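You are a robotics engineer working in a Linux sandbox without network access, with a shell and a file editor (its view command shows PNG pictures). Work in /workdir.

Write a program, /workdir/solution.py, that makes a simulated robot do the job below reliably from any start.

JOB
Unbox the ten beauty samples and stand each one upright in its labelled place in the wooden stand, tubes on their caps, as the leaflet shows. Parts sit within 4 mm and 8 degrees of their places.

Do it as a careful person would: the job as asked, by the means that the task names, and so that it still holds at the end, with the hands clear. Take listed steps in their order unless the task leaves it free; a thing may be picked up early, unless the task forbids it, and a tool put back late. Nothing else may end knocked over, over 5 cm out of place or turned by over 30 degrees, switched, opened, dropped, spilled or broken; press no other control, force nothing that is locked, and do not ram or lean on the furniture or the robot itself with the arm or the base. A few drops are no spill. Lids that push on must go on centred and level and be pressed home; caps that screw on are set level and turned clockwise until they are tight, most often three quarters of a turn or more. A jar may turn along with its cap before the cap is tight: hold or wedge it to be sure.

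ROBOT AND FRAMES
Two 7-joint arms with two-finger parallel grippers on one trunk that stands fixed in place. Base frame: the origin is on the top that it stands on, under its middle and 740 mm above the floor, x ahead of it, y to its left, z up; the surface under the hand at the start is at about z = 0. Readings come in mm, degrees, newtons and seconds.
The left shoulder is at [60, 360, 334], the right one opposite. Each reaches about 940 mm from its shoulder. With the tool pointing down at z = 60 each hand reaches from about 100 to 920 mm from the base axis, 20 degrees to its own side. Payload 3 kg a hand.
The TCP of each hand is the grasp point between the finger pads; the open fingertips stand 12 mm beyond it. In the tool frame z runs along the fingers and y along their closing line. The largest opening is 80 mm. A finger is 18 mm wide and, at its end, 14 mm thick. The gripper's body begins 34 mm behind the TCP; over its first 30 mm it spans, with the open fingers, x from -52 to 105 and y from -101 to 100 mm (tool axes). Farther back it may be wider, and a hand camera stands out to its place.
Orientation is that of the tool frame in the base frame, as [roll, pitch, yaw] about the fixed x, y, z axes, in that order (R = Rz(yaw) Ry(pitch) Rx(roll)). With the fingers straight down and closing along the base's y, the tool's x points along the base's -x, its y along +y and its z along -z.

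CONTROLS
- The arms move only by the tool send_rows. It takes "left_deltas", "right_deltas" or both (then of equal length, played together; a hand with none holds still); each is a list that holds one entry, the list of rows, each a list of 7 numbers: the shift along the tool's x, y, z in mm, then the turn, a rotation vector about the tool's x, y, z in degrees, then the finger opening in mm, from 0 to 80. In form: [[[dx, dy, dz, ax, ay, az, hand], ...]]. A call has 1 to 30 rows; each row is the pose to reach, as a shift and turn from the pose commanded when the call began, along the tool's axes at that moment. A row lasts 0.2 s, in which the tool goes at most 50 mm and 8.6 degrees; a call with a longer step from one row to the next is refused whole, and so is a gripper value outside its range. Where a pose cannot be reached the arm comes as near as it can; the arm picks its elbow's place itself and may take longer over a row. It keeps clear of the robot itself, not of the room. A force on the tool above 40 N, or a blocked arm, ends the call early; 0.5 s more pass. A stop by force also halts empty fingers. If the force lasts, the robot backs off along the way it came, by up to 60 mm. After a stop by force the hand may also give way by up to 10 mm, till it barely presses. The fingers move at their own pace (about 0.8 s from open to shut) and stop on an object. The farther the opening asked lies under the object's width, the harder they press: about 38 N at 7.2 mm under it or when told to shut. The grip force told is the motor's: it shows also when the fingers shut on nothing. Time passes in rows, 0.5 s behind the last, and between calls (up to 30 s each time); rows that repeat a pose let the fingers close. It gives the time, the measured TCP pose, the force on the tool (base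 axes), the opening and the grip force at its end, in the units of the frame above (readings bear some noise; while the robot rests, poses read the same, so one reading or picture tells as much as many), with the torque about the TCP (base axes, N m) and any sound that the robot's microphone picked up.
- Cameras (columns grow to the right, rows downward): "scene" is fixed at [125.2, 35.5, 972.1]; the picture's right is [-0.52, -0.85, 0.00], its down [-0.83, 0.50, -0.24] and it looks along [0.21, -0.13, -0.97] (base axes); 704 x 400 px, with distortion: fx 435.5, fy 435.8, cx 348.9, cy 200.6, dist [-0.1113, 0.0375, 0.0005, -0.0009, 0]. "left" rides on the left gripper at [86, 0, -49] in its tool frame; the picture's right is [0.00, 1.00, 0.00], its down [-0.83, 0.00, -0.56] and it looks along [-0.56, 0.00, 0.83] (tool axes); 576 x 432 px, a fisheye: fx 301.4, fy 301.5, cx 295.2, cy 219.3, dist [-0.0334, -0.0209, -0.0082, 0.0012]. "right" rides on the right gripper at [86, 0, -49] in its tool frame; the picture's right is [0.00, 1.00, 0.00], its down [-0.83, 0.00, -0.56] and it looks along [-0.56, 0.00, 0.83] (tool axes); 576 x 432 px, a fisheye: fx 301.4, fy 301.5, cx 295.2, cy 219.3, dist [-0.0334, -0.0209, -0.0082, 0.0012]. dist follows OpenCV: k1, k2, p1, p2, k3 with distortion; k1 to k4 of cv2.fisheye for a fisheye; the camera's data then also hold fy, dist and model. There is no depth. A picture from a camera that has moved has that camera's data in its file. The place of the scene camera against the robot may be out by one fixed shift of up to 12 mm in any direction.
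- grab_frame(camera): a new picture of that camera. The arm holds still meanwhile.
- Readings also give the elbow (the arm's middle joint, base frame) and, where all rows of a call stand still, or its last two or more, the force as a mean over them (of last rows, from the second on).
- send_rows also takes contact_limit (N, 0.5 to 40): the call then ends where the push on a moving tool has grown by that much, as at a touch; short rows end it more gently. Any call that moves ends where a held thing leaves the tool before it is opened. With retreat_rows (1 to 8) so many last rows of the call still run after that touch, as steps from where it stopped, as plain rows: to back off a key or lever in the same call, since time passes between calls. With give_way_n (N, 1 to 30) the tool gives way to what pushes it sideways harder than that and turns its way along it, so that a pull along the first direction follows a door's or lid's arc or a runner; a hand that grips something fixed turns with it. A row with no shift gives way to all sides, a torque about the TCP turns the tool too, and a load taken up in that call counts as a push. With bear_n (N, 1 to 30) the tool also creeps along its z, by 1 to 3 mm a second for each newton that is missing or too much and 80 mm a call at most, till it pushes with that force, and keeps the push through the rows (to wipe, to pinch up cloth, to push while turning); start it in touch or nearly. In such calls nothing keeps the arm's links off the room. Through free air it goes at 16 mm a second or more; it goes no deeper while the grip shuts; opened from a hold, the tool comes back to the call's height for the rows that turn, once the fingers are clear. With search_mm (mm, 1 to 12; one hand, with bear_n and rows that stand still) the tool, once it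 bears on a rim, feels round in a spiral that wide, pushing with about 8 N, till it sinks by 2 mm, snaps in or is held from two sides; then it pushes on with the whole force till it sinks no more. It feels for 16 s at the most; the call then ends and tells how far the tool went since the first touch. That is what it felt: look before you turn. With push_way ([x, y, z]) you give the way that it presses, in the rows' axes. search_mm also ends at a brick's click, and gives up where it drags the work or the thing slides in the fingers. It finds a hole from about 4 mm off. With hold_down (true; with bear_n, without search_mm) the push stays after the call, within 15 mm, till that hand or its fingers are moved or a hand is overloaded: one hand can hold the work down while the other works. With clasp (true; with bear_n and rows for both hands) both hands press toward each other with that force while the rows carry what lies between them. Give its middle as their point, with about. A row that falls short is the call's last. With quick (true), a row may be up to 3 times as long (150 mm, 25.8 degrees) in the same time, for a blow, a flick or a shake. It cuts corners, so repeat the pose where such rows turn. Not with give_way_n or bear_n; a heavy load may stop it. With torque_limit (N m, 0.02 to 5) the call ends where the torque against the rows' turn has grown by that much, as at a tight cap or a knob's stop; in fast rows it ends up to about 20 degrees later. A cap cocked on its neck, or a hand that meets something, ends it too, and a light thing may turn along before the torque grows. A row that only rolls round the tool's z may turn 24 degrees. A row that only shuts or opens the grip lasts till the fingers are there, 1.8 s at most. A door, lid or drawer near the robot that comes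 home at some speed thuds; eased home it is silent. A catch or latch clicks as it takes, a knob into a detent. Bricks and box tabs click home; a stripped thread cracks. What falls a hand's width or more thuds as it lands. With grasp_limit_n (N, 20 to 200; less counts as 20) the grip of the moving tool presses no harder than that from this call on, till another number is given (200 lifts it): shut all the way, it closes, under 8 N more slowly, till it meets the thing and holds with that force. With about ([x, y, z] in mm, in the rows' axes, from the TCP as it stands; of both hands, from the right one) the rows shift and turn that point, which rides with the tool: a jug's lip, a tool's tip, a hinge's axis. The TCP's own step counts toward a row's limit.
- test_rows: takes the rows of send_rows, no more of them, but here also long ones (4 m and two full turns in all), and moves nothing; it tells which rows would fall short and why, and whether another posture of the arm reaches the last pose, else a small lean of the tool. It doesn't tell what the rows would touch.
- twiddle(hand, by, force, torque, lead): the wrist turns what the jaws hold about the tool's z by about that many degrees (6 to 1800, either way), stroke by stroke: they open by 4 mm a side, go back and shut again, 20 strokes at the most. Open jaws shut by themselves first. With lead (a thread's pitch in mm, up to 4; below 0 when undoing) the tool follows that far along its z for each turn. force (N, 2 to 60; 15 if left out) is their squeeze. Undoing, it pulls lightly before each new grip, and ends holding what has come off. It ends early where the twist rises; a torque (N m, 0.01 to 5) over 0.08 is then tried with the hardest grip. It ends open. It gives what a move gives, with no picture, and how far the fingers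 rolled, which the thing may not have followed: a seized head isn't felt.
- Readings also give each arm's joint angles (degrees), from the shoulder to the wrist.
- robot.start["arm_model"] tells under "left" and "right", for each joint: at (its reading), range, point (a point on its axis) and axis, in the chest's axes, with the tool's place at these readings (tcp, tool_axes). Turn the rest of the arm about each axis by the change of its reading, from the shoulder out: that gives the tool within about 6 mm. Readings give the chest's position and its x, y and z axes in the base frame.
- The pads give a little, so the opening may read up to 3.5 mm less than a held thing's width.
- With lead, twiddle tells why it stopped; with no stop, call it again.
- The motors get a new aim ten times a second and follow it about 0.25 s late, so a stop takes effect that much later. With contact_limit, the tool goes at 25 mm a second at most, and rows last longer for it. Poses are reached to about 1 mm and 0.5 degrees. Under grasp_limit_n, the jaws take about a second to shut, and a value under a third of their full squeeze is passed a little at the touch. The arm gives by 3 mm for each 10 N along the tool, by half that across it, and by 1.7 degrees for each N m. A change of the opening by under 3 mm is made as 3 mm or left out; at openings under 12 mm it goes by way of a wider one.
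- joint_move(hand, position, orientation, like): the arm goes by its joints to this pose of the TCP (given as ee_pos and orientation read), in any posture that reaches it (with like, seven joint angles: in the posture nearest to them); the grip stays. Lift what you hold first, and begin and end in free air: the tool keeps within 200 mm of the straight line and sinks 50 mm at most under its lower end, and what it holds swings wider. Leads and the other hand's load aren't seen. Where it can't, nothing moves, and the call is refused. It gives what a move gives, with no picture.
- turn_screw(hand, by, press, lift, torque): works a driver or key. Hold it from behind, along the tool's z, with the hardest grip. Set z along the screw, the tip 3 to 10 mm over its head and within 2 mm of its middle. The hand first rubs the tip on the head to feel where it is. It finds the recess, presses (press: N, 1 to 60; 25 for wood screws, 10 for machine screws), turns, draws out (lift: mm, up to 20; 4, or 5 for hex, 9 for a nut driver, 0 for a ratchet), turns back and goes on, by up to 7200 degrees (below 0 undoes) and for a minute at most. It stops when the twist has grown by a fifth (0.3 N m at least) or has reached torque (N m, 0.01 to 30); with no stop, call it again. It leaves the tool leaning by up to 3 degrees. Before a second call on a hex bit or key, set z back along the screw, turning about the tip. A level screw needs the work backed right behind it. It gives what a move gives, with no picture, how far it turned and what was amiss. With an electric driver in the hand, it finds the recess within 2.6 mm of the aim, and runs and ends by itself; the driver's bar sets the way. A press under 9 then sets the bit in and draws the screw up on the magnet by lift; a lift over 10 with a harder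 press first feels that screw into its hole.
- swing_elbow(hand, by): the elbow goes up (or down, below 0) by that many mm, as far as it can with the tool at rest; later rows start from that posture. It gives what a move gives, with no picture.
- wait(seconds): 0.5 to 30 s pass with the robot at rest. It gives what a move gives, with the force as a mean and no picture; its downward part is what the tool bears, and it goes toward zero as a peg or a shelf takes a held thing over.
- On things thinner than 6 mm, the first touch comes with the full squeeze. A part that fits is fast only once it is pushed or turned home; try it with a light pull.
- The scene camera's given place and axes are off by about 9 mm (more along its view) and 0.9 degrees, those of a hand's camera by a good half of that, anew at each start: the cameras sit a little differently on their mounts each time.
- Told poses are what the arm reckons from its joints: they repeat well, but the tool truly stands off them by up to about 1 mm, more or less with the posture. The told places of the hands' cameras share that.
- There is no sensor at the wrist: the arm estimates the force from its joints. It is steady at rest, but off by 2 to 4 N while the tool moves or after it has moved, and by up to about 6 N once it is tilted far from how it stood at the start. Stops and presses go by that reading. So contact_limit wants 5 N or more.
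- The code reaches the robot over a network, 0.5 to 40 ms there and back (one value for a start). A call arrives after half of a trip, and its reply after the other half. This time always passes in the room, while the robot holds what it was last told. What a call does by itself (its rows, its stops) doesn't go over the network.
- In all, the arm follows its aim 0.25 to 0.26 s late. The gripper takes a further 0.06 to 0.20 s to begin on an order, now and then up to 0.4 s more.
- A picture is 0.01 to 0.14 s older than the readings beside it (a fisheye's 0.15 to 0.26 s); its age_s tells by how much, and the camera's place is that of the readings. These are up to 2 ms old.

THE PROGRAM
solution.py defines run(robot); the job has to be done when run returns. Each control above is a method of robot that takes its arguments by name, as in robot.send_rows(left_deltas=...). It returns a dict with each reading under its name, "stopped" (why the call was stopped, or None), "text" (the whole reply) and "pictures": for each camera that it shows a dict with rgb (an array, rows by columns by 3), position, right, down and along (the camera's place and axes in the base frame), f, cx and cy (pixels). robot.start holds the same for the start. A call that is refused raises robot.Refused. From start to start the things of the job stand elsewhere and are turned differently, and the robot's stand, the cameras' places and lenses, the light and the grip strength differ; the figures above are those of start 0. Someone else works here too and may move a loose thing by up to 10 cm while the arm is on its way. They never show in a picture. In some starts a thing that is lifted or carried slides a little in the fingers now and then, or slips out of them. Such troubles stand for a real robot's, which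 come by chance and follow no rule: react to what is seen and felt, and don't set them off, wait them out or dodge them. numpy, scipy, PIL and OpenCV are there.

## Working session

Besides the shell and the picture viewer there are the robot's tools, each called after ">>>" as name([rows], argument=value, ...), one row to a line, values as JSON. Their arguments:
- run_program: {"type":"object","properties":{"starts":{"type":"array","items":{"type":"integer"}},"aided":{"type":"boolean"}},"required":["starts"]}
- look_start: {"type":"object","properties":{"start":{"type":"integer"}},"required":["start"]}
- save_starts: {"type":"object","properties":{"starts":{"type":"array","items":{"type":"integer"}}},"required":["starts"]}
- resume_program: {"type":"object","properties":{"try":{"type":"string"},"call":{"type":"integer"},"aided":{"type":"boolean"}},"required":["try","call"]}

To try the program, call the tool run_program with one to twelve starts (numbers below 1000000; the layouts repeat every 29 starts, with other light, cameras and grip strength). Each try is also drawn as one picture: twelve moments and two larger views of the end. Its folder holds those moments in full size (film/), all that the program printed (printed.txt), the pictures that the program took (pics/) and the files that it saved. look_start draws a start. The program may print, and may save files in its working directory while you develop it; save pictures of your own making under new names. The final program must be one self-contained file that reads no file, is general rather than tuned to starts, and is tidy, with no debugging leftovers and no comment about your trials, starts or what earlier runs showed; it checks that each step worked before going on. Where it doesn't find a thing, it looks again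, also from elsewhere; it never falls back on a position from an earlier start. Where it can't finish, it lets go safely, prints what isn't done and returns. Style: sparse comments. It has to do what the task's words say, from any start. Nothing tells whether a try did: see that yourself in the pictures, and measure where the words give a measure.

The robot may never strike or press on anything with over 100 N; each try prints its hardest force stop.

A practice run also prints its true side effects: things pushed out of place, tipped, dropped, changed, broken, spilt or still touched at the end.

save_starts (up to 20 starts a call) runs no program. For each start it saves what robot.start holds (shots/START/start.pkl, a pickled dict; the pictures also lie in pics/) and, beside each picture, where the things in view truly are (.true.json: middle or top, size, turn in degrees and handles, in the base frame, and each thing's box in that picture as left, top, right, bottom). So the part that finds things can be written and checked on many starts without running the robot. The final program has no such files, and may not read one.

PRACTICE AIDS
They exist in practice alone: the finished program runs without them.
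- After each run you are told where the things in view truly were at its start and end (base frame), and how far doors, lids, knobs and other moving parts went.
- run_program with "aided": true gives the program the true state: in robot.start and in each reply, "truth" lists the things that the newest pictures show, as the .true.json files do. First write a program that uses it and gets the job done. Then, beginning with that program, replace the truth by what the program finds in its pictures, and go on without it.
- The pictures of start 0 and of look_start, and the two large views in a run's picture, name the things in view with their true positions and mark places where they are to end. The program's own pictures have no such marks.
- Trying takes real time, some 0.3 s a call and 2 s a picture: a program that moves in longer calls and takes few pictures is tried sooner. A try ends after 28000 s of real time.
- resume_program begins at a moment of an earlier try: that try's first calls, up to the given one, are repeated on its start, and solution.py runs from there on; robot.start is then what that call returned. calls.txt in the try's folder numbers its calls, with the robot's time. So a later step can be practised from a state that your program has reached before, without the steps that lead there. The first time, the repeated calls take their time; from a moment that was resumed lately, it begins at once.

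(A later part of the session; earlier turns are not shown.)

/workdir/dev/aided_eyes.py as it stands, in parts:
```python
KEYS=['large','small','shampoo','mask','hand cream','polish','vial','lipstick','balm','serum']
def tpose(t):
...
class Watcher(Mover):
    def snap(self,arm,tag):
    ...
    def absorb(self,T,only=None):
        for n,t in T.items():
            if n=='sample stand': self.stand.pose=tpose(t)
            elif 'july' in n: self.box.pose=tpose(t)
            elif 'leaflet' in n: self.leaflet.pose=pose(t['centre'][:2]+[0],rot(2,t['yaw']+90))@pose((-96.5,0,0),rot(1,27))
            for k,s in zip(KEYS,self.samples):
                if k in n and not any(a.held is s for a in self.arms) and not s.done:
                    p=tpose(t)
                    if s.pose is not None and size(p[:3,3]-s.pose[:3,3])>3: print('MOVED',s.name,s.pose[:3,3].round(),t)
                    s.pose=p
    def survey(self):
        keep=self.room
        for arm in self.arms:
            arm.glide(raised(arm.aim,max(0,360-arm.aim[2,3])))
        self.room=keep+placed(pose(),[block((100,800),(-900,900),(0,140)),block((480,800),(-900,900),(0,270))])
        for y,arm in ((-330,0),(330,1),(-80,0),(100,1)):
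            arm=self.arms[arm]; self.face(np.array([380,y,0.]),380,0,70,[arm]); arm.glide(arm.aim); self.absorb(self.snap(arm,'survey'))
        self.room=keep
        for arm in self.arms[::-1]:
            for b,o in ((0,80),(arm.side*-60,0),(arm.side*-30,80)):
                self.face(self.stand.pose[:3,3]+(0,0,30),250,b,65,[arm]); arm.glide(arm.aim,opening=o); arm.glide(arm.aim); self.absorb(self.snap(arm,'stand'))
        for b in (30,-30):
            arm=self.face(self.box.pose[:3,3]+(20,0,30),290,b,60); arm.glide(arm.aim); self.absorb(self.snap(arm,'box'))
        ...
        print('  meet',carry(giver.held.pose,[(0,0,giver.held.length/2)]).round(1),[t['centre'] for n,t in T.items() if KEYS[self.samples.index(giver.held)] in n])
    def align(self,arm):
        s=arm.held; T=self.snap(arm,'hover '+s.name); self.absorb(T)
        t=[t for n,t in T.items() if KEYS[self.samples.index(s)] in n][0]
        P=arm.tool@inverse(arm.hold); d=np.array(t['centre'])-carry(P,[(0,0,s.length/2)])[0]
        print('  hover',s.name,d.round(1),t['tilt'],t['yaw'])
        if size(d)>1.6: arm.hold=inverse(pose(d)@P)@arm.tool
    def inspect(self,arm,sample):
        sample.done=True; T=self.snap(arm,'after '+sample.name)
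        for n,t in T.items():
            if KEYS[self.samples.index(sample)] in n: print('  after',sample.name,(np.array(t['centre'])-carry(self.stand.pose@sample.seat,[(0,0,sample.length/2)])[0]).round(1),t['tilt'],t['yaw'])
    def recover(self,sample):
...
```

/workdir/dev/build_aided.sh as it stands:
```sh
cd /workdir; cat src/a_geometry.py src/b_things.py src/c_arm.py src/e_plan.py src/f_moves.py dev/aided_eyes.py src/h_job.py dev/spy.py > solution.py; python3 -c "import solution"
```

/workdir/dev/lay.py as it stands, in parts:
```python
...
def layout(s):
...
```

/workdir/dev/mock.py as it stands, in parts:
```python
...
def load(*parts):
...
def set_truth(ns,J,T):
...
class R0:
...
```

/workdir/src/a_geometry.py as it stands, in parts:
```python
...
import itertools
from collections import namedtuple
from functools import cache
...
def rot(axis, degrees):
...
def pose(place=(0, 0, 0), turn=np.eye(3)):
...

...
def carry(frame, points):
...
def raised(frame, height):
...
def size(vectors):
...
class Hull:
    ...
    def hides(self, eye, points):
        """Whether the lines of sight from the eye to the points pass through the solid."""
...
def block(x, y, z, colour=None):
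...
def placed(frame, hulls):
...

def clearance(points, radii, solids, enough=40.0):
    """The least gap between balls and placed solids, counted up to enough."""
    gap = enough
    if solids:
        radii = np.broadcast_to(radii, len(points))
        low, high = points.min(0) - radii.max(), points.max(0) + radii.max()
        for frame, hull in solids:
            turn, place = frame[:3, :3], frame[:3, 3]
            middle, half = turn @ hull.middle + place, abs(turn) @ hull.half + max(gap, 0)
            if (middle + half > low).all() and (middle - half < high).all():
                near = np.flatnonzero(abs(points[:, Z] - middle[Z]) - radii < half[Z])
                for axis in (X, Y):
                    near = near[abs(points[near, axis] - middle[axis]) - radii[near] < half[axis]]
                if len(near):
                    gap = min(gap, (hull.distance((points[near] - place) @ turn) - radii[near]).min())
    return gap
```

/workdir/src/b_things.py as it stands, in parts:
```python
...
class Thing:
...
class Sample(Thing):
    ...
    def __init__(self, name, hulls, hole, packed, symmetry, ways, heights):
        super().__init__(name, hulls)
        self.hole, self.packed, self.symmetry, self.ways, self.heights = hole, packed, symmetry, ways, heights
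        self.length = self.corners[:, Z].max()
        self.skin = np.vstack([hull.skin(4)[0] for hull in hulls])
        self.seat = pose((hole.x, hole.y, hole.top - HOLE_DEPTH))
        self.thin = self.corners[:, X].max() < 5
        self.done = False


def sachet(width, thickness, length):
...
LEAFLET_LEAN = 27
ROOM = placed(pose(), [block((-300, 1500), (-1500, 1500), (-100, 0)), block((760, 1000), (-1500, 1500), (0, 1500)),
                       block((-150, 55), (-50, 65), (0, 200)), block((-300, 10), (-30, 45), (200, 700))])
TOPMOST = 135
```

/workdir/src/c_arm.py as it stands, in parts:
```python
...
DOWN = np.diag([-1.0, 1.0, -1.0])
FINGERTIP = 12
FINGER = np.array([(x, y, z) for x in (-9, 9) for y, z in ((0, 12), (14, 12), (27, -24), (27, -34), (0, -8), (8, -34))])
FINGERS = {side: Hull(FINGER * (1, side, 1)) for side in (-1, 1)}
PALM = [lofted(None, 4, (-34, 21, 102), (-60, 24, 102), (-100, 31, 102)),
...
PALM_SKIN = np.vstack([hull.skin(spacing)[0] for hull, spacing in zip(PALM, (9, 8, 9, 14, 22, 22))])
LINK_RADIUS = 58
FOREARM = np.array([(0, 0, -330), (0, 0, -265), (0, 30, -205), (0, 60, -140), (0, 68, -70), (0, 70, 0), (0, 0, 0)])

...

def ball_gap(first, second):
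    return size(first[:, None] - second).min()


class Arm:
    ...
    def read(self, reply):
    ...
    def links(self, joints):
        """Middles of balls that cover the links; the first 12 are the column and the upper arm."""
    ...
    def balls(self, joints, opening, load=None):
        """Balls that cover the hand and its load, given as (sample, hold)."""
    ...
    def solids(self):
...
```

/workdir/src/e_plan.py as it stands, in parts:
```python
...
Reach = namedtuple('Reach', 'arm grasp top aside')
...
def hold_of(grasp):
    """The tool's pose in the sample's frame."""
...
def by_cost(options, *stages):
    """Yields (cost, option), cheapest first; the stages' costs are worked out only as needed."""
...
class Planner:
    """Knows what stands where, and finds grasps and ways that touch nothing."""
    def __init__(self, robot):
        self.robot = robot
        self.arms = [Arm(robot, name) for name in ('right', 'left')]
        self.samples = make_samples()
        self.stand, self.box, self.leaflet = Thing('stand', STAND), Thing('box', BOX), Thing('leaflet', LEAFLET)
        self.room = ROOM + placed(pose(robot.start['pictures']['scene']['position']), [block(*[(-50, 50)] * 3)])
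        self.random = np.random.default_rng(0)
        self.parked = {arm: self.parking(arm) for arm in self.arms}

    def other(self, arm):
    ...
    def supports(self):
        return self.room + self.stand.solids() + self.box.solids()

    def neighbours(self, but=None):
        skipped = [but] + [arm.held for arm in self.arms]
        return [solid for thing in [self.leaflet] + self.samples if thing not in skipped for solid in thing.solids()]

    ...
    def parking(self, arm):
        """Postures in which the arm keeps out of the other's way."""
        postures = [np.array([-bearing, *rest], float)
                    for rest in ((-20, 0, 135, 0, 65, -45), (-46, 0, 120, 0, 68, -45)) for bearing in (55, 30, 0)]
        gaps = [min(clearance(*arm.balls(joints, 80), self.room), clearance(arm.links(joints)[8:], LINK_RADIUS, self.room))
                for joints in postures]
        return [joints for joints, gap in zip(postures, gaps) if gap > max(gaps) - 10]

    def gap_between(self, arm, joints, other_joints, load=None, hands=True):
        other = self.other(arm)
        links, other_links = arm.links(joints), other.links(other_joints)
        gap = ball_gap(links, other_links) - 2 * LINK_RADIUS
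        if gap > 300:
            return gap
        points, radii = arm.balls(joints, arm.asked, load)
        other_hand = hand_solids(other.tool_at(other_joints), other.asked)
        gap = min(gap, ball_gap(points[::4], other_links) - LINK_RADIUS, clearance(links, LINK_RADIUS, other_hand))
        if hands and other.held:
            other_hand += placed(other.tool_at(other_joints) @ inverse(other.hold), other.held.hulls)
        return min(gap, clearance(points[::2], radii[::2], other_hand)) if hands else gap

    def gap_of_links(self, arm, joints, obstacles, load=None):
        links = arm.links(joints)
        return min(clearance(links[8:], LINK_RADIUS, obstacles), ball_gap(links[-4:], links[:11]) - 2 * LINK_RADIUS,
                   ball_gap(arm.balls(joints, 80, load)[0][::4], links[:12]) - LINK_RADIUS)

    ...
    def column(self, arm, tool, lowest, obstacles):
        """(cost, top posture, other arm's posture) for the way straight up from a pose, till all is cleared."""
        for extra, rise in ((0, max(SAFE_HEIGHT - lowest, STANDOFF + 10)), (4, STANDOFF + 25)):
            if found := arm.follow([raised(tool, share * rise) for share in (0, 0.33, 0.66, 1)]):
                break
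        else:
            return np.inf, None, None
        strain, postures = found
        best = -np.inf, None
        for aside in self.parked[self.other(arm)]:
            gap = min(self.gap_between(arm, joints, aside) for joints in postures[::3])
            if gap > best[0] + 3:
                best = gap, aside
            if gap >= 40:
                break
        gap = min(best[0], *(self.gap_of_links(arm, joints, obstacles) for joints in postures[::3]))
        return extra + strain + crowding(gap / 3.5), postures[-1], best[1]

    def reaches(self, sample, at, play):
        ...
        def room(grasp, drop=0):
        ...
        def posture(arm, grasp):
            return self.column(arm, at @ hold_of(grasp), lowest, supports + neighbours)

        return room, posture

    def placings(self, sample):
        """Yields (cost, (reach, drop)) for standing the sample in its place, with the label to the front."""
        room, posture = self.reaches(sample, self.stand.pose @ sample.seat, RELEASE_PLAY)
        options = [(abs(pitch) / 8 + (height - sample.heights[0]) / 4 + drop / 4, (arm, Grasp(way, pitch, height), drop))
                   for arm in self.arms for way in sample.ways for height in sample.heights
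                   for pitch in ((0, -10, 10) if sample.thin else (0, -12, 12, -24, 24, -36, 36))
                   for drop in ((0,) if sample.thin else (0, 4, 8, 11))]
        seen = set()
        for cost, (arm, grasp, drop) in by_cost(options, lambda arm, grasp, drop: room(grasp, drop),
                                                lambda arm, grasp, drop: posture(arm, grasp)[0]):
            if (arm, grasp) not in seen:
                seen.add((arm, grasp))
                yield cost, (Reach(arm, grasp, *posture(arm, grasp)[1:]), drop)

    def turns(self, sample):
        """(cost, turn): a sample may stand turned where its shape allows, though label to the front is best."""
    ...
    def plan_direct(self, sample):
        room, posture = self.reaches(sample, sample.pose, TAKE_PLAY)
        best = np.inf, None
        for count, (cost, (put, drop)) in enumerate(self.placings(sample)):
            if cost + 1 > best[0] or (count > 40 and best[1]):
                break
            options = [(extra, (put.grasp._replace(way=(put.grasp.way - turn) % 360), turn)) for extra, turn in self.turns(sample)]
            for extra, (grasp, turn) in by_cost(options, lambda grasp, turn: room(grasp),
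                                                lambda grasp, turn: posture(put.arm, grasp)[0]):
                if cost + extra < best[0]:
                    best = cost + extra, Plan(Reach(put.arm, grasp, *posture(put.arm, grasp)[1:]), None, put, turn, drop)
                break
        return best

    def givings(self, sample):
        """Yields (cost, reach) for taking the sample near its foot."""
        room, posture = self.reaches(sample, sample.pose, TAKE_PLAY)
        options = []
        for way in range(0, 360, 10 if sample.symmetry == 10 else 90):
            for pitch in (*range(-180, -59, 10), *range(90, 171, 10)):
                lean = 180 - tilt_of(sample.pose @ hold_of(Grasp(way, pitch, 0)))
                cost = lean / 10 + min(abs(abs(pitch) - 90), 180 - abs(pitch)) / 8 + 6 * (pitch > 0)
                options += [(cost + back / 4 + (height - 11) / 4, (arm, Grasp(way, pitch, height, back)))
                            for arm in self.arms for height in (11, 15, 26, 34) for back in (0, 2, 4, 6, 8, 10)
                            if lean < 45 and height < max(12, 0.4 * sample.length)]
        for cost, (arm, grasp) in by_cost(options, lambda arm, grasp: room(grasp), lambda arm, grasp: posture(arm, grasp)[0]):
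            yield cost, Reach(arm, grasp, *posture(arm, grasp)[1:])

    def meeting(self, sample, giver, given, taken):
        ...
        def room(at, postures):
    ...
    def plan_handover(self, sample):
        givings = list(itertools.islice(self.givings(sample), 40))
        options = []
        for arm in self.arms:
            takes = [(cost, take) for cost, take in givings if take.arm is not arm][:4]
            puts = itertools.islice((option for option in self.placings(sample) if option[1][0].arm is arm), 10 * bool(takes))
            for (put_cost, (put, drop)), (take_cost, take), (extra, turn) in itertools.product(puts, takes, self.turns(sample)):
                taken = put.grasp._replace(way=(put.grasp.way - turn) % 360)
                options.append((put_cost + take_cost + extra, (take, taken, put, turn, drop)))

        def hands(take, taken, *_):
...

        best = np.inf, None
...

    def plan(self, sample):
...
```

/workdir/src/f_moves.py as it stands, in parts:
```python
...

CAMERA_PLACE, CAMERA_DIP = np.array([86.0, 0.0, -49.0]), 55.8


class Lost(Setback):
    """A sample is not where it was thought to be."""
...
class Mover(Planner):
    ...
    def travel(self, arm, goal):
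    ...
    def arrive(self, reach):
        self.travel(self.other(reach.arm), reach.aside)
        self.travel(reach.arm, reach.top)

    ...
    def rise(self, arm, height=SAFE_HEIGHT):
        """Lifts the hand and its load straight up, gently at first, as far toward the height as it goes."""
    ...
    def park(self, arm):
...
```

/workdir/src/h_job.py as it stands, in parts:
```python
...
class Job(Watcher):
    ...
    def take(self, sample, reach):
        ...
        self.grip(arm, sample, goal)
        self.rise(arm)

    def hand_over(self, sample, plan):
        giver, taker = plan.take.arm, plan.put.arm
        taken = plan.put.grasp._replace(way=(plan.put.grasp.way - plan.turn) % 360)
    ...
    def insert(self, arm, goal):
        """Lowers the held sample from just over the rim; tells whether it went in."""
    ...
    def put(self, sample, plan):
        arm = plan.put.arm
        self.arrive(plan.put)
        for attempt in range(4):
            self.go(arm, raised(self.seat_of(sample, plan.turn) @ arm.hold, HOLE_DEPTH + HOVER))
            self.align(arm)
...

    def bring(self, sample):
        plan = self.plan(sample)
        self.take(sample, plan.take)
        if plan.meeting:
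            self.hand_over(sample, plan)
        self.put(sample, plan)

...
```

```bash
cd /workdir; python3 - <<'E'
import re
def sub(f,a,b,n=1):
    s=open(f).read(); assert s.count(a)>=1,(f,a); s=s.replace(a,b) if n==0 else s.replace(a,b,n); open(f,'w').write(s)
B='src/b_things.py';C='src/c_arm.py';E='src/e_plan.py';F='src/f_moves.py';H='src/h_job.py'
sub(B,"""ROOM = placed(pose(), [block((-300, 1500), (-1500, 1500), (-100, 0)), block((760, 1000), (-1500, 1500), (0, 1500)),
                       block((-150, 55), (-50, 65), (0, 200)), block((-300, 10), (-30, 45), (200, 700))])""",
"""WALL = [block((0, 300), (-1500, 1500), (0, 1500))]
ROOM = placed(pose(), [block((-300, 1500), (-1500, 1500), (-100, 0)),
                       block((-150, 55), (-50, 65), (0, 200)), block((-300, 10), (-30, 45), (200, 700))])""")
sub(B,"        self.done = False\n","        self.done = False\n        self.failures = Counter()\n")
sub('src/a_geometry.py',"from collections import namedtuple","from collections import Counter, namedtuple")
sub(C,"LINK_RADIUS = 58\n","LINK_RADII = np.r_[80, 76, 76, 70, 62, np.full(17, 58)]\n")
sub(C,"""def ball_gap(first, second):
    return size(first[:, None] - second).min()""","""def gaps_to_links(points, links):
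    return (size(points[:, None] - links) - LINK_RADII[:len(links)]).min(1)""")
sub(E,"""        self.room = ROOM""","""        self.wall = Thing('wall', WALL)
        self.room = ROOM""")
sub(E,"return self.room + self.stand.solids() + self.box.solids()","return self.room + self.stand.solids() + self.box.solids()")
sub(E,"for thing in [self.leaflet] + self.samples if","for thing in [self.leaflet, self.wall] + self.samples if")
sub(E,"clearance(arm.links(joints)[8:], LINK_RADIUS, self.room)","clearance(arm.links(joints)[8:], LINK_RADII[8:], self.room)")
sub(E,"gap = ball_gap(links, other_links) - 2 * LINK_RADIUS","gap = (gaps_to_links(links, other_links) - LINK_RADII).min()")
sub(E,"ball_gap(points[::4], other_links) - LINK_RADIUS, clearance(links, LINK_RADIUS, other_hand))","gaps_to_links(points[::3], other_links).min(), clearance(links, LINK_RADII, other_hand, 80))")
sub(E,"""        return min(gap, clearance(points[::2], radii[::2], other_hand)) if hands else gap""","""        return min(gap, clearance(points[::2], radii[::2], other_hand, 80)) if hands else gap""")
sub(E,"""        return min(clearance(links[8:], LINK_RADIUS, obstacles), ball_gap(links[-4:], links[:11]) - 2 * LINK_RADIUS,
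                   ball_gap(arm.balls(joints, 80, load)[0][::4], links[:12]) - LINK_RADIUS)""",
"""        return min(clearance(links[8:], LINK_RADII[8:], obstacles),
                   (gaps_to_links(links[-4:], links[:11]) - LINK_RADII[-4:]).min(),
                   gaps_to_links(arm.balls(joints, 80, load)[0][::3], links[:12]).min())""")
sub(E,"""            if gap > best[0] + 3:
                best = gap, aside
            if gap >= 40:
                break""","""            if gap > best[0] + 8:
                best = gap, aside
            if gap >= 60:
                break""")
sub(E,"""            return self.column(arm, at @ hold_of(grasp), lowest, supports + neighbours)
""","""            tool = at @ hold_of(grasp)
            cost, top, aside = self.column(arm, tool, lowest, supports + neighbours)
            blind = hidden(carry(raised(tool, 35), [CAMERA_PLACE])[0], raised(at, 30)[None, :3, 3], neighbours).any()
            return cost + 4 * blind + 10 * sample.failures[arm, grasp.way // 45], top, aside
""")
sub('src/a_geometry.py',"def clearance(","""def hidden(eye, points, solids):
    found = np.zeros(len(points), bool)
    for frame, hull in solids:
        turn, place = frame[:3, :3], frame[:3, 3]
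        found |= hull.hides((eye - place) @ turn, (points - place) @ turn)
    return found


def clearance(""")
sub(F,"""CAMERA_PLACE, CAMERA_DIP = np.array([86.0, 0.0, -49.0]), 55.8


""","")
sub(C,"FINGERTIP = 12\n","FINGERTIP = 12\nCAMERA_PLACE, CAMERA_DIP = np.array([86.0, 0.0, -49.0]), 55.8\n")
sub(F,"""        self.travel(self.other(reach.arm), reach.aside)
        self.travel(reach.arm, reach.top)""","""        arm, other = reach.arm, self.other(reach.arm)
        try:
            self.travel(other, reach.aside)
        except Lost:
            raise
        except Setback:
            self.park(arm)
            self.travel(other, reach.aside)
        self.travel(arm, reach.top)""")
sub(H,"""        self.take(sample, plan.take)
        if plan.meeting:
            self.hand_over(sample, plan)
        self.put(sample, plan)""","""        reach = plan.take
        try:
            self.take(sample, reach)
            reach = plan.put
            if plan.meeting:
                self.hand_over(sample, plan)
            self.put(sample, plan)
        except Lost:
            raise
        except Setback:
            sample.failures[reach.arm, reach.grasp.way // 45] += 1
            raise""")
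sub(H,"""        self.arrive(plan.put)
""","""        self.arrive(plan.put)
        self.align(arm)
""")
sub(H,"""        self.rise(arm)

    def hand_over""","""        self.rise(arm)
        self.check_hold(arm)

    def hand_over""")
A='dev/aided_eyes.py'
sub(A,"            if n=='sample stand': self.stand.pose=tpose(t)\n            elif 'july' in n: self.box.pose=tpose(t)\n","""            if n=='sample stand' or 'july' in n:
                th=self.box if 'july' in n else self.stand; p=tpose(t)
                if th.pose is not None and size(p[:3,3]-th.pose[:3,3])>1.5: print('MOVED',th.name,th.pose[:3,3].round(),t['centre'],t['yaw'],self.robot.n)
                th.pose=p
""")
sub(A,"rot(1,27))\n","rot(1,27)); self.wall.pose=pose((t['centre'][0]+105,0,0))\n")
sub(A,"        keep=self.room\n","        keep=self.room; self.wall.pose=pose((670,0,0))\n")
sub(A,"print('MOVED',s.name,s.pose[:3,3].round(),t)","print('MOVED',s.name,s.pose[:3,3].round(),t['centre'],t['yaw'],t['tilt'],self.robot.n)")
sub(A,"    def align(self,arm):","    def check_hold(self,arm): self.align(arm,'lifted ')\n    def align(self,arm,tag='hover '):")
sub(A,"T=self.snap(arm,'hover '+s.name)","T=self.snap(arm,tag+s.name)")
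sub(A,"""        t=[t for n,t in T.items() if KEYS[self.samples.index(s)] in n][0]
""","""        t=[t for n,t in T.items() if KEYS[self.samples.index(s)] in n]
        if not t: return print('  unseen',tag,s.name)
        t=t[0]
""")
sub(A,"        print('  hover',s.name,d.round(1),t['tilt'],t['yaw'])","        if size(d)>1.6: print('  ',tag,s.name,d.round(1),t['tilt'],t['yaw'],self.robot.n)")
sub(A,"            if KEYS[self.samples.index(sample)] in n: print('  after'","            if KEYS[self.samples.index(sample)] in n and (t['tilt']>2 or size(np.array(t['centre'])-carry(self.stand.pose@sample.seat,[(0,0,sample.length/2)])[0])>1.7): print('  after'")
sub('dev/mock.py',"rot(1,27))\n","rot(1,27)); J.wall.pose=P((t['centre'][0]+105,0,0))\n")
E
bash dev/build_aided.sh; (python3 dev/mock.py "[28,26,15,14]" 14 > /tmp/m1.txt 2>&1 &  python3 dev/mock.py "[27,25,19,20]" 14 > /tmp/m2.txt 2>&1; wait); cat /tmp/m1.txt /tmp/m2.txt | cut -c1-200
```

```text
245 1068
layout 28 [ 306. -120.]
   mask tube NONE 5.9
  lip balm       14.4  6.4s take l (340, 24, 42, 0) 7.4 put l (220, 24, 42, 0) 3.4 turn 240 drop 8 [ 67  21   8 109 -28  64 -50] 
layout 26 [ 306. -120.]
   mask tube NONE 6.5
  lip balm       14.4  7.2s take l (340, 24, 42, 0) 7.4 put l (220, 24, 42, 0) 3.4 turn 240 drop 8 [ 67  21   8 109 -28  64 -50] 
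layout 15 [ 306. -320.]
  mask tube      17.1  1.9s take l (0, -80, 11, 6) 6.1 put r (270, 12, 82, 0) 27.0 turn 0 drop 0 [-81 -65  58 160  57  87  25] 
  lip balm       23.1  6.1s take r (35, -12, 42, 0) 8.4 put r (35, -12, 42, 0) 2.8 turn 0 drop 8 [ -47  -11   16  167 -143  -24   80] 
  serum carton   17.8  1.5s take l (0, -90, 11, 6) 4.0 put r (0, -12, 62, 0) 11.7 turn 0 drop 0 [  31  -25  -42  165  146  -26 -160] 
layout 14 [ 306. -170.]
  lip balm       16.6  7.6s take r (35, -12, 39, 0) 5.4 put r (35, -12, 39, 0) 2.8 turn 0 drop 11 [  85  -15  -43  164  142  -19 -138] 
245 1068
layout 27 [ 306. -170.]
  lip balm       16.6  7.1s take r (35, -12, 39, 0) 5.4 put r (35, -12, 39, 0) 2.8 turn 0 drop 11 [  85  -15  -42  164  142  -19 -138] 
layout 25 [ 306. -320.]
  mask tube      19.2  1.9s take l (0, -80, 11, 4) 4.2 put r (270, 12, 82, 0) 27.0 turn 0 drop 0 [-81 -65  58 160  57  87  25] 
  lip balm       23.1  6.8s take r (35, -12, 42, 0) 8.4 put r (35, -12, 42, 0) 2.8 turn 0 drop 8 [ -47  -11   16  167 -143  -24   80] 
  serum carton   17.8  1.4s take l (0, -90, 11, 6) 4.0 put r (0, -12, 62, 0) 11.7 turn 0 drop 0 [  31  -25  -42  165  146  -26 -160] 
layout 19 [ 306. -270.]
  lip balm       15.8  6.4s take l (330, 0, 42, 0) 10.0 put l (330, 0, 42, 0) 2.2 turn 0 drop 0 [64 40 13 79 -9 62 48] 
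layout 20 [ 356. -170.]
```

```bash
cd /workdir; cat > /tmp/d.py <<'E'
import sys,pickle; sys.path.insert(0,'dev')
from mock import *
np.set_printoptions(precision=1,suppress=True,linewidth=200)
ns=load('a_geometry','b_things','c_arm','e_plan'); globals().update(ns)
n=28;J=Planner(R0(n)); set_truth(ns,J,layout(n))
for s in J.samples[:3]: s.pose=J.stand.pose@s.seat
s=J.samples[3]
seen=set()
for c,r in itertools.islice(J.givings(s),400):
    k=(r.arm.name,r.grasp.way,r.grasp.pitch,r.grasp.height)
    if k in seen: continue
    seen.add(k); print(round(c,1),r.arm.name,tuple(r.grasp),r.top.round(),r.aside[:2])
for c,(r,d) in itertools.islice(J.placings(s),14): print('put',round(c,1),r.arm.name,tuple(r.grasp))
E
python3 /tmp/d.py | head -60
```

```text
13.7 right (0, -60, 15, 6) [50. 47. 26. 78. 19. 74. 62.] [-30. -20.]
14.0 right (0, -60, 26, 8) [53. 47. 19. 75. 23. 76. 60.] [-30. -20.]
14.2 right (0, -70, 34, 8) [57. 43. 16. 79. 17. 70. 62.] [-30. -20.]
15.1 right (0, -60, 11, 6) [50. 47. 25. 78. 19. 73. 62.] [-30. -20.]
15.4 right (0, -70, 26, 8) [53. 43. 22. 81. 13. 69. 65.] [-30. -20.]
17.2 right (0, -80, 34, 8) [59. 40. 16. 84.  9. 64. 68.] [-30. -20.]
23.6 right (0, -70, 15, 10) [55. 42. 21. 82. 15. 68. 65.] [-30. -20.]
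23.8 right (0, -80, 26, 6) [61. 39. 15. 85. 10. 63. 68.] [-30. -20.]
29.6 right (0, -60, 34, 8) [53. 48. 20. 74. 22. 77. 60.] [-30. -20.]
91.8 left (180, 100, 15, 6) [ 153.   18. -147.  170. -158.  -26.  -15.] [-55. -20.]
put 1.5 left (90, 0, 76, 0)
put 2.0 left (270, 12, 76, 0)
put 2.0 left (90, -12, 76, 0)
put 2.0 left (90, 0, 82, 0)
put 3.5 left (270, 12, 82, 0)
put 3.5 left (270, 24, 76, 0)
put 3.5 left (90, -12, 82, 0)
put 3.5 left (90, -24, 76, 0)
put 3.5 left (90, 0, 88, 0)
put 5.0 left (270, 12, 88, 0)
put 5.0 left (270, 24, 82, 0)
put 5.0 left (90, -12, 88, 0)
put 5.0 left (90, -24, 82, 0)
put 5.4 left (270, 0, 76, 0)
```

```bash
cd /workdir; python3 - <<'E'
def sub(f,a,b,n=1):
    s=open(f).read(); assert s.count(a)>=1,(f,a); s=s.replace(a,b,n); open(f,'w').write(s)
E='src/e_plan.py'
sub(E,"""        for cost, (arm, grasp) in by_cost(options, lambda arm, grasp: room(grasp), lambda arm, grasp: posture(arm, grasp)[0]):
            yield cost, Reach(arm, grasp, *posture(arm, grasp)[1:])
""","""        seen = set()
        for cost, (arm, grasp) in by_cost(options, lambda arm, grasp: room(grasp), lambda arm, grasp: posture(arm, grasp)[0]):
            if (arm, grasp[:3]) not in seen:
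                seen.add((arm, grasp[:3]))
                yield cost, Reach(arm, grasp, *posture(arm, grasp)[1:])
""")
sub(E,"""        givings = list(itertools.islice(self.givings(sample), 40))
        options = []
        for arm in self.arms:
            takes = [(cost, take) for cost, take in givings if take.arm is not arm][:4]
            puts = itertools.islice((option for option in self.placings(sample) if option[1][0].arm is arm), 10 * bool(takes))
            for (put_cost, (put, drop)), (take_cost, take), (extra, turn) in itertools.product(puts, takes, self.turns(sample)):
                taken = put.grasp._replace(way=(put.grasp.way - turn) % 360)
                options.append((put_cost + take_cost + extra, (take, taken, put, turn, drop)))
""","""        givings = list(itertools.islice(self.givings(sample), 24))
        options = []
        for arm in self.arms:
            takes = [(cost, take) for cost, take in givings if take.arm is not arm][:10]
            puts = itertools.islice(self.placings(sample, [arm]), 40 * bool(takes))
            for (put_cost, (put, drop)), (take_cost, take), (extra, turn) in itertools.product(puts, takes, self.turns(sample)):
                taken = put.grasp._replace(way=(put.grasp.way - turn) % 360)
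                options.append((put_cost + take_cost + extra, (take, taken, put, turn, drop)))
""")
sub(E,"def placings(self, sample):","def placings(self, sample, arms):")
sub(E,"for arm in self.arms for way in sample.ways for height","for arm in arms for way in sample.ways for height")
sub(E,"enumerate(self.placings(sample)):","enumerate(self.placings(sample, self.arms)):")
E
bash dev/build_aided.sh; (python3 dev/mock.py "[28,15]" 10 > /tmp/m1.txt 2>&1 &  python3 dev/mock.py "[24,2]" 10 > /tmp/m2.txt 2>&1; wait); cat /tmp/m1.txt /tmp/m2.txt | cut -c1-200
```

```text
245 1068
layout 28 [ 306. -120.]
  mask tube      29.2  6.3s take r (0, -80, 34, 8) 4.4 put l (90, 0, 88, 0) 17.0 turn 0 drop 0 [  35   29   35   96  -18   61 -195] 
  lip balm       14.4  6.7s take l (340, 24, 42, 0) 7.4 put l (220, 24, 42, 0) 3.4 turn 240 drop 8 [ 67  21   8 109 -28  64 -50] 
layout 15 [ 306. -320.]
  mask tube      17.5  3.0s take l (0, -80, 11, 4) 4.2 put r (90, -12, 88, 0) 25.0 turn 0 drop 0 [ -82  -65   57  160   57   88 -155] 
  lip balm       23.1  5.7s take r (35, -12, 42, 0) 8.4 put r (35, -12, 42, 0) 2.8 turn 0 drop 8 [ -47  -11   16  167 -143  -24   80] 
  serum carton   17.8  1.3s take l (0, -90, 11, 6) 4.0 put r (0, -12, 62, 0) 11.7 turn 0 drop 0 [  31  -25  -42  165  146  -26 -160] 
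245 1068
layout 24 [ 356. -120.]
  lip balm       13.1  5.7s take l (220, 24, 42, 0) 7.4 put l (220, 24, 42, 0) 3.4 turn 0 drop 8 [ 67  23   3 106 -27  63 -55] 
layout 2 [ 356. -220.]
  lip balm       11.7  5.9s take l (220, 24, 42, 0) 7.4 put l (220, 24, 42, 0) 3.4 turn 0 drop 8 [ 72  40   1  78 -24  74 -58] 
```

>>> run_program(starts=[28,15,27,20], aided=true)

```text
start 28: the program ran to its end; ended at 516 s after 336 calls; force stops 0; side effects: none; picture: runs/012_start28/film.png
truly, at the start (base frame, mm): large taming cream sachet middle [396.0, 310.0, 54.0], turned -90.0 degrees; small taming cream sachet middle [396.0, 130.0, 44.0], turned -90.0 degrees; dry shampoo can middle [394.0, 217.0, 57.0], turned -90.0 degrees; mint mask tube middle [245.0, 315.0, 33.0], turned -90.0 degrees; mini hand cream tube middle [244.0, 137.0, 32.0], turned -90.0 degrees; square polish bottle middle [277.0, 59.0, 34.0], turned -85.0 degrees; scent vial middle [336.0, 325.0, 36.0], turned -90.0 degrees; square lipstick middle [354.0, 64.0, 35.0], turned 42.0 degrees; lip balm pot middle [334.0, 260.0, 23.0], turned -90.0 degrees; serum carton middle [244.0, 225.0, 34.0], turned -90.0 degrees; sample stand leaflet middle [573.0, 95.0, 133.0], turned -92.0 degrees; sample stand middle [306.0, -120.0, 23.0], turned -90.0 degrees
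truly, at the end (base frame, mm): large taming cream sachet middle [350.0, -21.0, 76.0], turned -90.0 degrees; small taming cream sachet middle [350.0, -107.0, 66.0], turned -90.0 degrees; dry shampoo can middle [353.0, -178.0, 79.0], turned -91.0 degrees; mini hand cream tube middle [277.0, 3.0, 51.0], turned -90.0 degrees; square polish bottle middle [276.0, -48.0, 42.0], turned -90.0 degrees; scent vial middle [276.0, -96.0, 40.0], turned -90.0 degrees; square lipstick middle [276.0, -137.0, 43.0], turned -90.0 degrees; lip balm pot middle [277.0, -187.0, 27.0], turned 150.0 degrees; serum carton middle [276.0, -243.0, 46.0], turned -90.0 degrees
. 101.  20.  79.  45.] it found no way there; nothing moved
REFUSED swing<travel<arrive<take<bring right [59. 40. 16. 84.  9. 64. 68.] [46. 32.  7. 79. -3. 64. 66.] it found no way there; nothing moved
REFUSED swing<travel<arrive<take<bring right [59. 40. 16. 84.  9. 64. 68.] [56. 31.  1. 87. -8. 57. 79.] it found no way there; nothing moved
mask tube: the right arm did not get there
  search [([245.0, 315.0, 33.0], -90.0, 99, [12.0, 54.0])]
  search [([245.0, 315.0, 33.0], -90.0, 99, [12.0, 54.0])]
REFUSED swing<travel<arrive<take<bring right [59. 40. 16. 84.  9. 64. 68.] [ 23. -33.   5. 155.  10.  71.  22.] it found no way there; nothing moved
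REFUSED swing<travel<arrive<take<bring right [59. 40. 16. 84.  9. 64. 68.] [ 46.  18.   9. 110.   6.  79.  57.] it found no way there; nothing moved
REFUSED swing<travel<arrive<take<bring right [59. 40. 16. 84.  9. 64. 68.] [53. 34. -2. 82. 22. 54. 76.] it found no way there; nothing moved
REFUSED swing<travel<arrive<take<bring right [59. 40. 16. 84.  9. 64. 68.] [62. 41.  7. 86.  8. 62. 66.] it found no way there; nothing moved
mask tube: the right arm did not get there
  search [([245.0, 315.0, 33.0], -90.0, 99, [12.0, 54.0])]
  search [([245.0, 315.0, 33.0], -90.0, 99, [12.0, 54.0])]
REFUSED swing<travel<arrive<take<bring right [59. 40. 16. 84.  9. 64. 68.] [ 23. -33.   5. 155.  10.  71.  22.] it found no way there; nothing moved
REFUSED swing<travel<arrive<take<bring right [59. 40. 16. 84.  9. 64. 68.] [ 37.  17.   1. 108.  10.  72.  73.] it found no way there; nothing moved
REFUSED swing<travel<arrive<take<bring right [59. 40. 16. 84.  9. 64. 68.] [40. 22.  7. 87. 17. 55. 72.] it found no way there; nothing moved
REFUSED swing<travel<arrive<take<bring right [59. 40. 16. 84.  9. 64. 68.] [48. 22.  2. 78.  3. 42. 66.] it found no way there; nothing moved
mask tube: the right arm did not get there
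  search [([245.0, 315.0, 33.0], -90.0, 99, [12.0, 54.0])]
  search [([245.0, 315.0, 33.0], -90.0, 99, [12.0, 54.0])]
  meet [[420.7  32.4 327.1]] [[421.0, 32.0, 326.0]]
   hover  hand cream [-0.3 -0.1 -1.6] 1 -90.0 201
203 t320.8 send l rows<insert<put<bring p[276.3   3.8  94.5] q[ 34   8  22 153  -9  19  65] F[0.1, -1.0, -1.0] op29.7 stopped in row 6 (left hand): the force on the tool changed by as much as was asked; the commanded pose now lies on the row's line, as far alo
  meet [[420.6  29.  324.2]] [[421.0, 28.0, 323.0]]
   hover  serum carton [-0.4  0.5 -1.5] 0 -90.0 312
real 326 cpu 50 calls 320 pics 71 t 516.1

start 15: the program ran to its end; ended at 442 s after 290 calls; force stops 0; side effects: none; picture: runs/012_start15/film.png
truly, at the start (base frame, mm): large taming cream sachet middle [396.0, 110.0, 54.0], turned -90.0 degrees; small taming cream sachet middle [396.0, -70.0, 44.0], turned -90.0 degrees; dry shampoo can middle [394.0, 17.0, 57.0], turned -90.0 degrees; mint mask tube middle [245.0, 115.0, 33.0], turned -90.0 degrees; mini hand cream tube middle [244.0, -63.0, 32.0], turned -90.0 degrees; square polish bottle middle [334.0, -75.0, 38.0], turned -90.0 degrees; scent vial middle [336.0, 125.0, 36.0], turned -90.0 degrees; square lipstick middle [302.0, -137.0, 35.0], turned 75.0 degrees; lip balm pot middle [334.0, 60.0, 23.0], turned -90.0 degrees; serum carton middle [243.0, 25.0, 34.0], turned -90.0 degrees; sample stand leaflet middle [570.0, -261.0, 133.0], turned -87.0 degrees; sample stand middle [306.0, -320.0, 23.0], turned -90.0 degrees; open july box middle [306.0, 25.0, 17.0], turned -90.0 degrees
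truly, at the end (base frame, mm): large taming cream sachet middle [351.0, -223.0, 76.0], turned -90.0 degrees; small taming cream sachet middle [351.0, -310.0, 66.0], turned -90.0 degrees; dry shampoo can middle [354.0, -379.0, 79.0], turned -90.0 degrees; mint mask tube middle [354.0, -439.0, 74.0], turned -89.0 degrees; mini hand cream tube middle [277.0, -199.0, 51.0], turned -90.0 degrees; square polish bottle middle [277.0, -251.0, 42.0], turned -90.0 degrees; scent vial middle [277.0, -298.0, 40.0], turned -90.0 degrees; square lipstick middle [277.0, -340.0, 43.0], turned -90.0 degrees; lip balm pot middle [274.0, -392.0, 38.0], turned -82.0 degrees; serum carton middle [243.0, 25.0, 34.0], turned -90.0 degrees; sample stand middle [307.0, -321.0, 23.0], turned -90.0 degrees; sample stand leaflet middle [570.0, -261.0, 133.0], turned -87.0 degrees; open july box middle [306.0, 25.0, 17.0], turned -90.0 degrees
 much as was asked; the commanded pose now lies on the row's line, as far 
272 t429.7 send l rows<insert<put<bring p[ 277.9 -388.8   61.9] q[ 68  65  10  56 -11  60 108] F[0.4, 1.1, -0.3] op33.1 stopped in row 7 (left hand): the force on the tool changed by as much as was asked; the commanded pose now lies on the row's line, as far a
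276 t434.0 send l rows<insert<put<bring p[ 277.7 -388.5   60.6] q[ 68  65  10  56 -11  60 108] F[-1.1, -0.9, -1.9] op33.1 stopped in row 8 (left hand): the force on the tool changed by as much as was asked; the commanded pose now lies on the row's line, as far
280 t438.3 send l rows<insert<put<bring p[ 279.2 -388.6   61. ] q[ 68  65  10  57 -11  59 107] F[-1.5, 2.3, 1.3] op33.1 stopped in row 8 (left hand): the force on the tool changed by as much as was asked; the commanded pose now lies on the row's line, as far a
lip balm: the lip balm did not go in
HOLDING
REFUSED swing<travel<park<recover right [-55. -20.   0. 135.   0.  65. -45.] [  0. -20.  -0. 135.   0.  65. -45.] it found no way there; nothing moved
REFUSED swing<travel<park<recover right [-42. -22.   8. 145.  -6.  69. -42.] [  0. -20.  -0. 135.   0.  65. -45.] it found no way there; nothing moved
REFUSED swing<travel<park<recover right [-45. -22. -13. 133. -17.  65. -29.] [  0. -20.  -0. 135.   0.  65. -45.] it found no way there; nothing moved
REFUSED swing<travel<park<recover right [-16. -15.  16. 145.   7.  58. -34.] [  0. -20.  -0. 135.   0.  65. -45.] it found no way there; nothing moved
Traceback (most recent call last):
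  File "solution.py", line 976, in run
    self.bring(sample)
    ~~~~~~~~~~^^^^^^^^
  File "solution.py", line 964, in bring
    self.put(sample, plan)
    ~~~~~~~~^^^^^^^^^^^^^^
  File "solution.py", line 950, in put
    raise Setback(f'the {sample.name} did not go in')
<run_path>.Setback: the lip balm did not go in

During handling of the above exception, another exception occurred:

Traceback (most recent call last):
  File "solution.py", line 980, in run
    self.recover(sample)
    ~~~~~~~~~~~~^^^^^^^^
  File "solution.py", line 877, in recover
    for arm in self.arms: self.park(arm)
                          ~~~~~~~~~^^^^^
  File "solution.py", line 788, in park
    self.travel(arm, self.parked[arm][0])
    ~~~~~~~~~~~^^^^^^^^^^^^^^^^^^^^^^^^^^
  File "solution.py", line 757, in travel
    raise Setback(f'the {arm.name} arm did not get there')
<run_path>.Setback: the right arm did not get there
real 285 cpu 31 calls 282 pics 67 t 441.4

start 27: the program ran to its end; ended at 482 s after 308 calls; force stops 0; side effects: none; picture: runs/012_start27/film.png
truly, at the start (base frame, mm): large taming cream sachet middle [396.0, 260.0, 54.0], turned -90.0 degrees; small taming cream sachet middle [396.0, 80.0, 44.0], turned -90.0 degrees; dry shampoo can middle [394.0, 167.0, 57.0], turned -90.0 degrees; mint mask tube middle [245.0, 265.0, 33.0], turned -90.0 degrees; mini hand cream tube middle [244.0, 87.0, 32.0], turned -90.0 degrees; square polish bottle middle [334.0, 75.0, 38.0], turned -90.0 degrees; scent vial middle [351.0, 361.0, 8.0], turned 1.0 degrees; square lipstick middle [334.0, 140.0, 39.0], turned -90.0 degrees; lip balm pot middle [334.0, 210.0, 23.0], turned -90.0 degrees; serum carton middle [243.0, 175.0, 34.0], turned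 -90.0 degrees; sample stand leaflet middle [568.0, 41.0, 133.0], turned -87.0 degrees; open july box middle [306.0, 175.0, 17.0], turned -90.0 degrees; sample stand middle [306.0, -170.0, 23.0], turned -90.0 degrees
truly, at the end (base frame, mm): large taming cream sachet middle [350.0, -71.0, 76.0], turned -90.0 degrees; small taming cream sachet middle [350.0, -158.0, 66.0], turned -90.0 degrees; dry shampoo can middle [353.0, -228.0, 79.0], turned -90.0 degrees; mint mask tube middle [351.0, -288.0, 74.0], turned -90.0 degrees; mini hand cream tube middle [276.0, -46.0, 51.0], turned -88.0 degrees; square polish bottle middle [276.0, -99.0, 42.0], turned -90.0 degrees; scent vial middle [276.0, -146.0, 40.0], turned -123.0 degrees; square lipstick middle [276.0, -189.0, 43.0], turned -90.0 degrees; lip balm pot middle [111.0, -58.0, 17.0], turned -63.0 degrees; serum carton middle [243.0, 175.0, 34.0], turned -90.0 degrees; sample stand middle [306.0, -170.0, 23.0], turned -90.0 degrees; open july box middle [305.0, 175.0, 17.0], turned -90.0 degrees; sample stand leaflet middle [568.0, 41.0, 133.0], turned -87.0 degrees
ut<bring left [ 68.  29.  10.  96. -28.  69. -50.] [ 27. -16.   6. 154.  -6.  65. -15.] it found no way there; nothing moved
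REFUSED swing<travel<arrive<put<bring left [ 68.  29.  10.  96. -28.  69. -50.] [ 44.  -0.  23. 116. -12.  55. -50.] it found no way there; nothing moved
REFUSED swing<travel<arrive<put<bring left [ 68.  29.  10.  96. -28.  69. -50.] [ 63.  23.  15. 108. -14.  70. -39.] it found no way there; nothing moved
REFUSED swing<travel<arrive<put<bring left [ 68.  29.  10.  96. -28.  69. -50.] [ 72.  22.   5. 105. -16.  77. -42.] it found no way there; nothing moved
lip balm: the left arm did not get there
HOLDING
299 t481.7 send l rows<set_fingers<recover p[ 229.7 -168.6  214.6] q[ 72  22   5 105 -16  77 -42] F[-0.3, 0.7, -1.0] op41.7  {'heard': 'thud'}
REFUSED swing<travel<park<recover right [-55. -20.   0. 135.   0.  65. -45.] [ -0. -20.   0. 135.   0.  65. -45.] it found no way there; nothing moved
REFUSED swing<travel<park<recover right [-18. -25.  -4. 126.  -4.  58. -32.] [ -0. -20.   0. 135.   0.  65. -45.] it found no way there; nothing moved
REFUSED swing<travel<park<recover right [-21. -16.   3. 128.   2.  72. -61.] [ -0. -20.   0. 135.   0.  65. -45.] it found no way there; nothing moved
REFUSED swing<travel<park<recover right [-33. -19.   9. 137. -11.  64. -46.] [ -0. -20.   0. 135.   0.  65. -45.] it found no way there; nothing moved
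Traceback (most recent call last):
  File "solution.py", line 964, in bring
    self.put(sample, plan)
    ~~~~~~~~^^^^^^^^^^^^^^
  File "solution.py", line 940, in put
    self.arrive(plan.put)
    ~~~~~~~~~~~^^^^^^^^^^
  File "solution.py", line 768, in arrive
    self.travel(arm, reach.top)
    ~~~~~~~~~~~^^^^^^^^^^^^^^^^
  File "solution.py", line 757, in travel
    raise Setback(f'the {arm.name} arm did not get there')
<run_path>.Setback: the left arm did not get there

During handling of the above exception, another exception occurred:

Traceback (most recent call last):
  File "solution.py", line 980, in run
    self.recover(sample)
    ~~~~~~~~~~~~^^^^^^^^
  File "solution.py", line 877, in recover
    for arm in self.arms: self.park(arm)
                          ~~~~~~~~~^^^^^
  File "solution.py", line 788, in park
    self.travel(arm, self.parked[arm][0])
    ~~~~~~~~~~~^^^^^^^^^^^^^^^^^^^^^^^^^^
  File "solution.py", line 757, in travel
    raise Setback(f'the {arm.name} arm did not get there')
<run_path>.Setback: the right arm did not get there
real 308 cpu 45 calls 299 pics 68 t 481.7

start 20: the program ran to its end; ended at 539 s after 355 calls; force stops 0; side effects: none; picture: runs/012_start20/film.png
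truly, at the start (base frame, mm): large taming cream sachet middle [462.0, 239.0, 54.0], turned -102.0 degrees; small taming cream sachet middle [424.0, 63.0, 44.0], turned -102.0 degrees; dry shampoo can middle [440.0, 148.0, 57.0], turned -102.0 degrees; mint mask tube middle [315.0, 275.0, 33.0], turned -102.0 degrees; mini hand cream tube middle [277.0, 101.0, 32.0], turned -102.0 degrees; square polish bottle middle [326.0, 13.0, 34.0], turned -113.0 degrees; scent vial middle [390.0, 326.0, 32.0], turned -142.0 degrees; square lipstick middle [376.0, 134.0, 39.0], turned -102.0 degrees; lip balm pot middle [390.0, 203.0, 23.0], turned -102.0 degrees; serum carton middle [295.0, 187.0, 34.0], turned -102.0 degrees; sample stand leaflet middle [630.0, 26.0, 133.0], turned -91.0 degrees; open july box middle [356.0, 174.0, 17.0], turned -102.0 degrees; sample stand middle [356.0, -170.0, 23.0], turned -90.0 degrees
truly, at the end (base frame, mm): large taming cream sachet middle [396.0, -71.0, 76.0], turned -90.0 degrees; small taming cream sachet middle [400.0, -158.0, 66.0], turned -90.0 degrees; dry shampoo can middle [403.0, -228.0, 79.0], turned -90.0 degrees; mint mask tube middle [402.0, -288.0, 74.0], turned -90.0 degrees; mini hand cream tube middle [325.0, -47.0, 51.0], turned -97.0 degrees; square polish bottle middle [326.0, -99.0, 42.0], turned -88.0 degrees; scent vial middle [326.0, -146.0, 40.0], turned -91.0 degrees; square lipstick middle [326.0, -188.0, 43.0], turned -90.0 degrees; lip balm pot middle [326.0, -237.0, 27.0], turned -89.0 degrees; serum carton middle [511.0, -134.0, 10.0], turned 180.0 degrees
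 50.0] -91.0 71 287
  search [([338.0, -294.0, 50.0], -91.0, 71, [28.0, 72.0])]
  search [([338.0, -294.0, 50.0], -91.0, 71, [28.0, 72.0])]
REFUSED swing<travel<hand_over<bring right [   3.  -19.   21.  152.  -47.    8. -144.] [ -22.  -24.   31.  162. -155.  -22. -192.] it found no way there; nothing moved
REFUSED swing<travel<hand_over<bring right [  27.   -3.   25.  152.  -17.   21. -135.] [ -22.  -24.   31.  162. -155.  -22. -192.] it found no way there; nothing moved
REFUSED swing<travel<hand_over<bring right [   2.  -34.   25.  144.  -28.    9. -120.] [ -22.  -24.   31.  162. -155.  -22. -192.] it found no way there; nothing moved
REFUSED swing<travel<hand_over<bring right [ -14.  -21.   19.  143.  -62.    2. -151.] [ -22.  -24.   31.  162. -155.  -22. -192.] it found no way there; nothing moved
serum carton: the right arm did not get there
HOLDING
303 t458.4 send r rows<set_fingers<recover p[ 310.2 -293.4  185.5] q[ -22  -24   31  162 -155  -22 -192] F[-0.1, 0.5, -1.2] op40.0  {'heard': 'thud'}
MOVED serum carton [ 303. -293.   38.] [333.0, -297.0, 49.0] -91.0 72 308
  search [([333.0, -297.0, 49.0], -91.0, 72, [28.0, 70.0])]
  search [([333.0, -297.0, 49.0], -91.0, 72, [28.0, 70.0])]
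REFUSED swing<travel<hand_over<bring right [   2.  -19.   22.  153.  -47.    7. -145.] [ -24.  -25.   31.  163. -154.  -23. -194.] it found no way there; nothing moved
REFUSED swing<travel<hand_over<bring right [   6.  -21.   24.  143.  -23.    8. -133.] [ -13.  -28.   34.  142. -108.  -21. -170.] it found no way there; nothing moved
REFUSED swing<travel<hand_over<bring right [  -1.  -30.   25.  154.  -46.   -7. -146.] [ -13.  -28.   34.  142. -108.  -21. -170.] it found no way there; nothing moved
REFUSED swing<travel<hand_over<bring right [  27.  -10.   14.  144.    7.   24. -127.] [ -13.  -28.   34.  142. -108.  -21. -170.] it found no way there; nothing moved
serum carton: the right arm did not get there
HOLDING
325 t499.5 send r rows<set_fingers<recover p[434.3 -68.4 386.1] q[ -14  -28   34  142 -108  -21 -170] F[0.7, 0.1, -1.1] op40.0  {'heard': 'thud, thud'}
MOVED serum carton [ 297. -296.   37.] [511.0, -134.0, 10.0] 180.0 90 330
  search [([511.0, -134.0, 10.0], 180.0, 90, [0.0, 20.0])]
  search [([511.0, -134.0, 10.0], 180.0, 90, [0.0, 20.0])]
serum carton: no way to bring the serum carton to its place
  search [([511.0, -134.0, 10.0], 180.0, 90, [0.0, 20.0])]
  search [([511.0, -134.0, 10.0], 180.0, 90, [0.0, 20.0])]
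real 327 cpu 32 calls 347 pics 82 t 539.5
```

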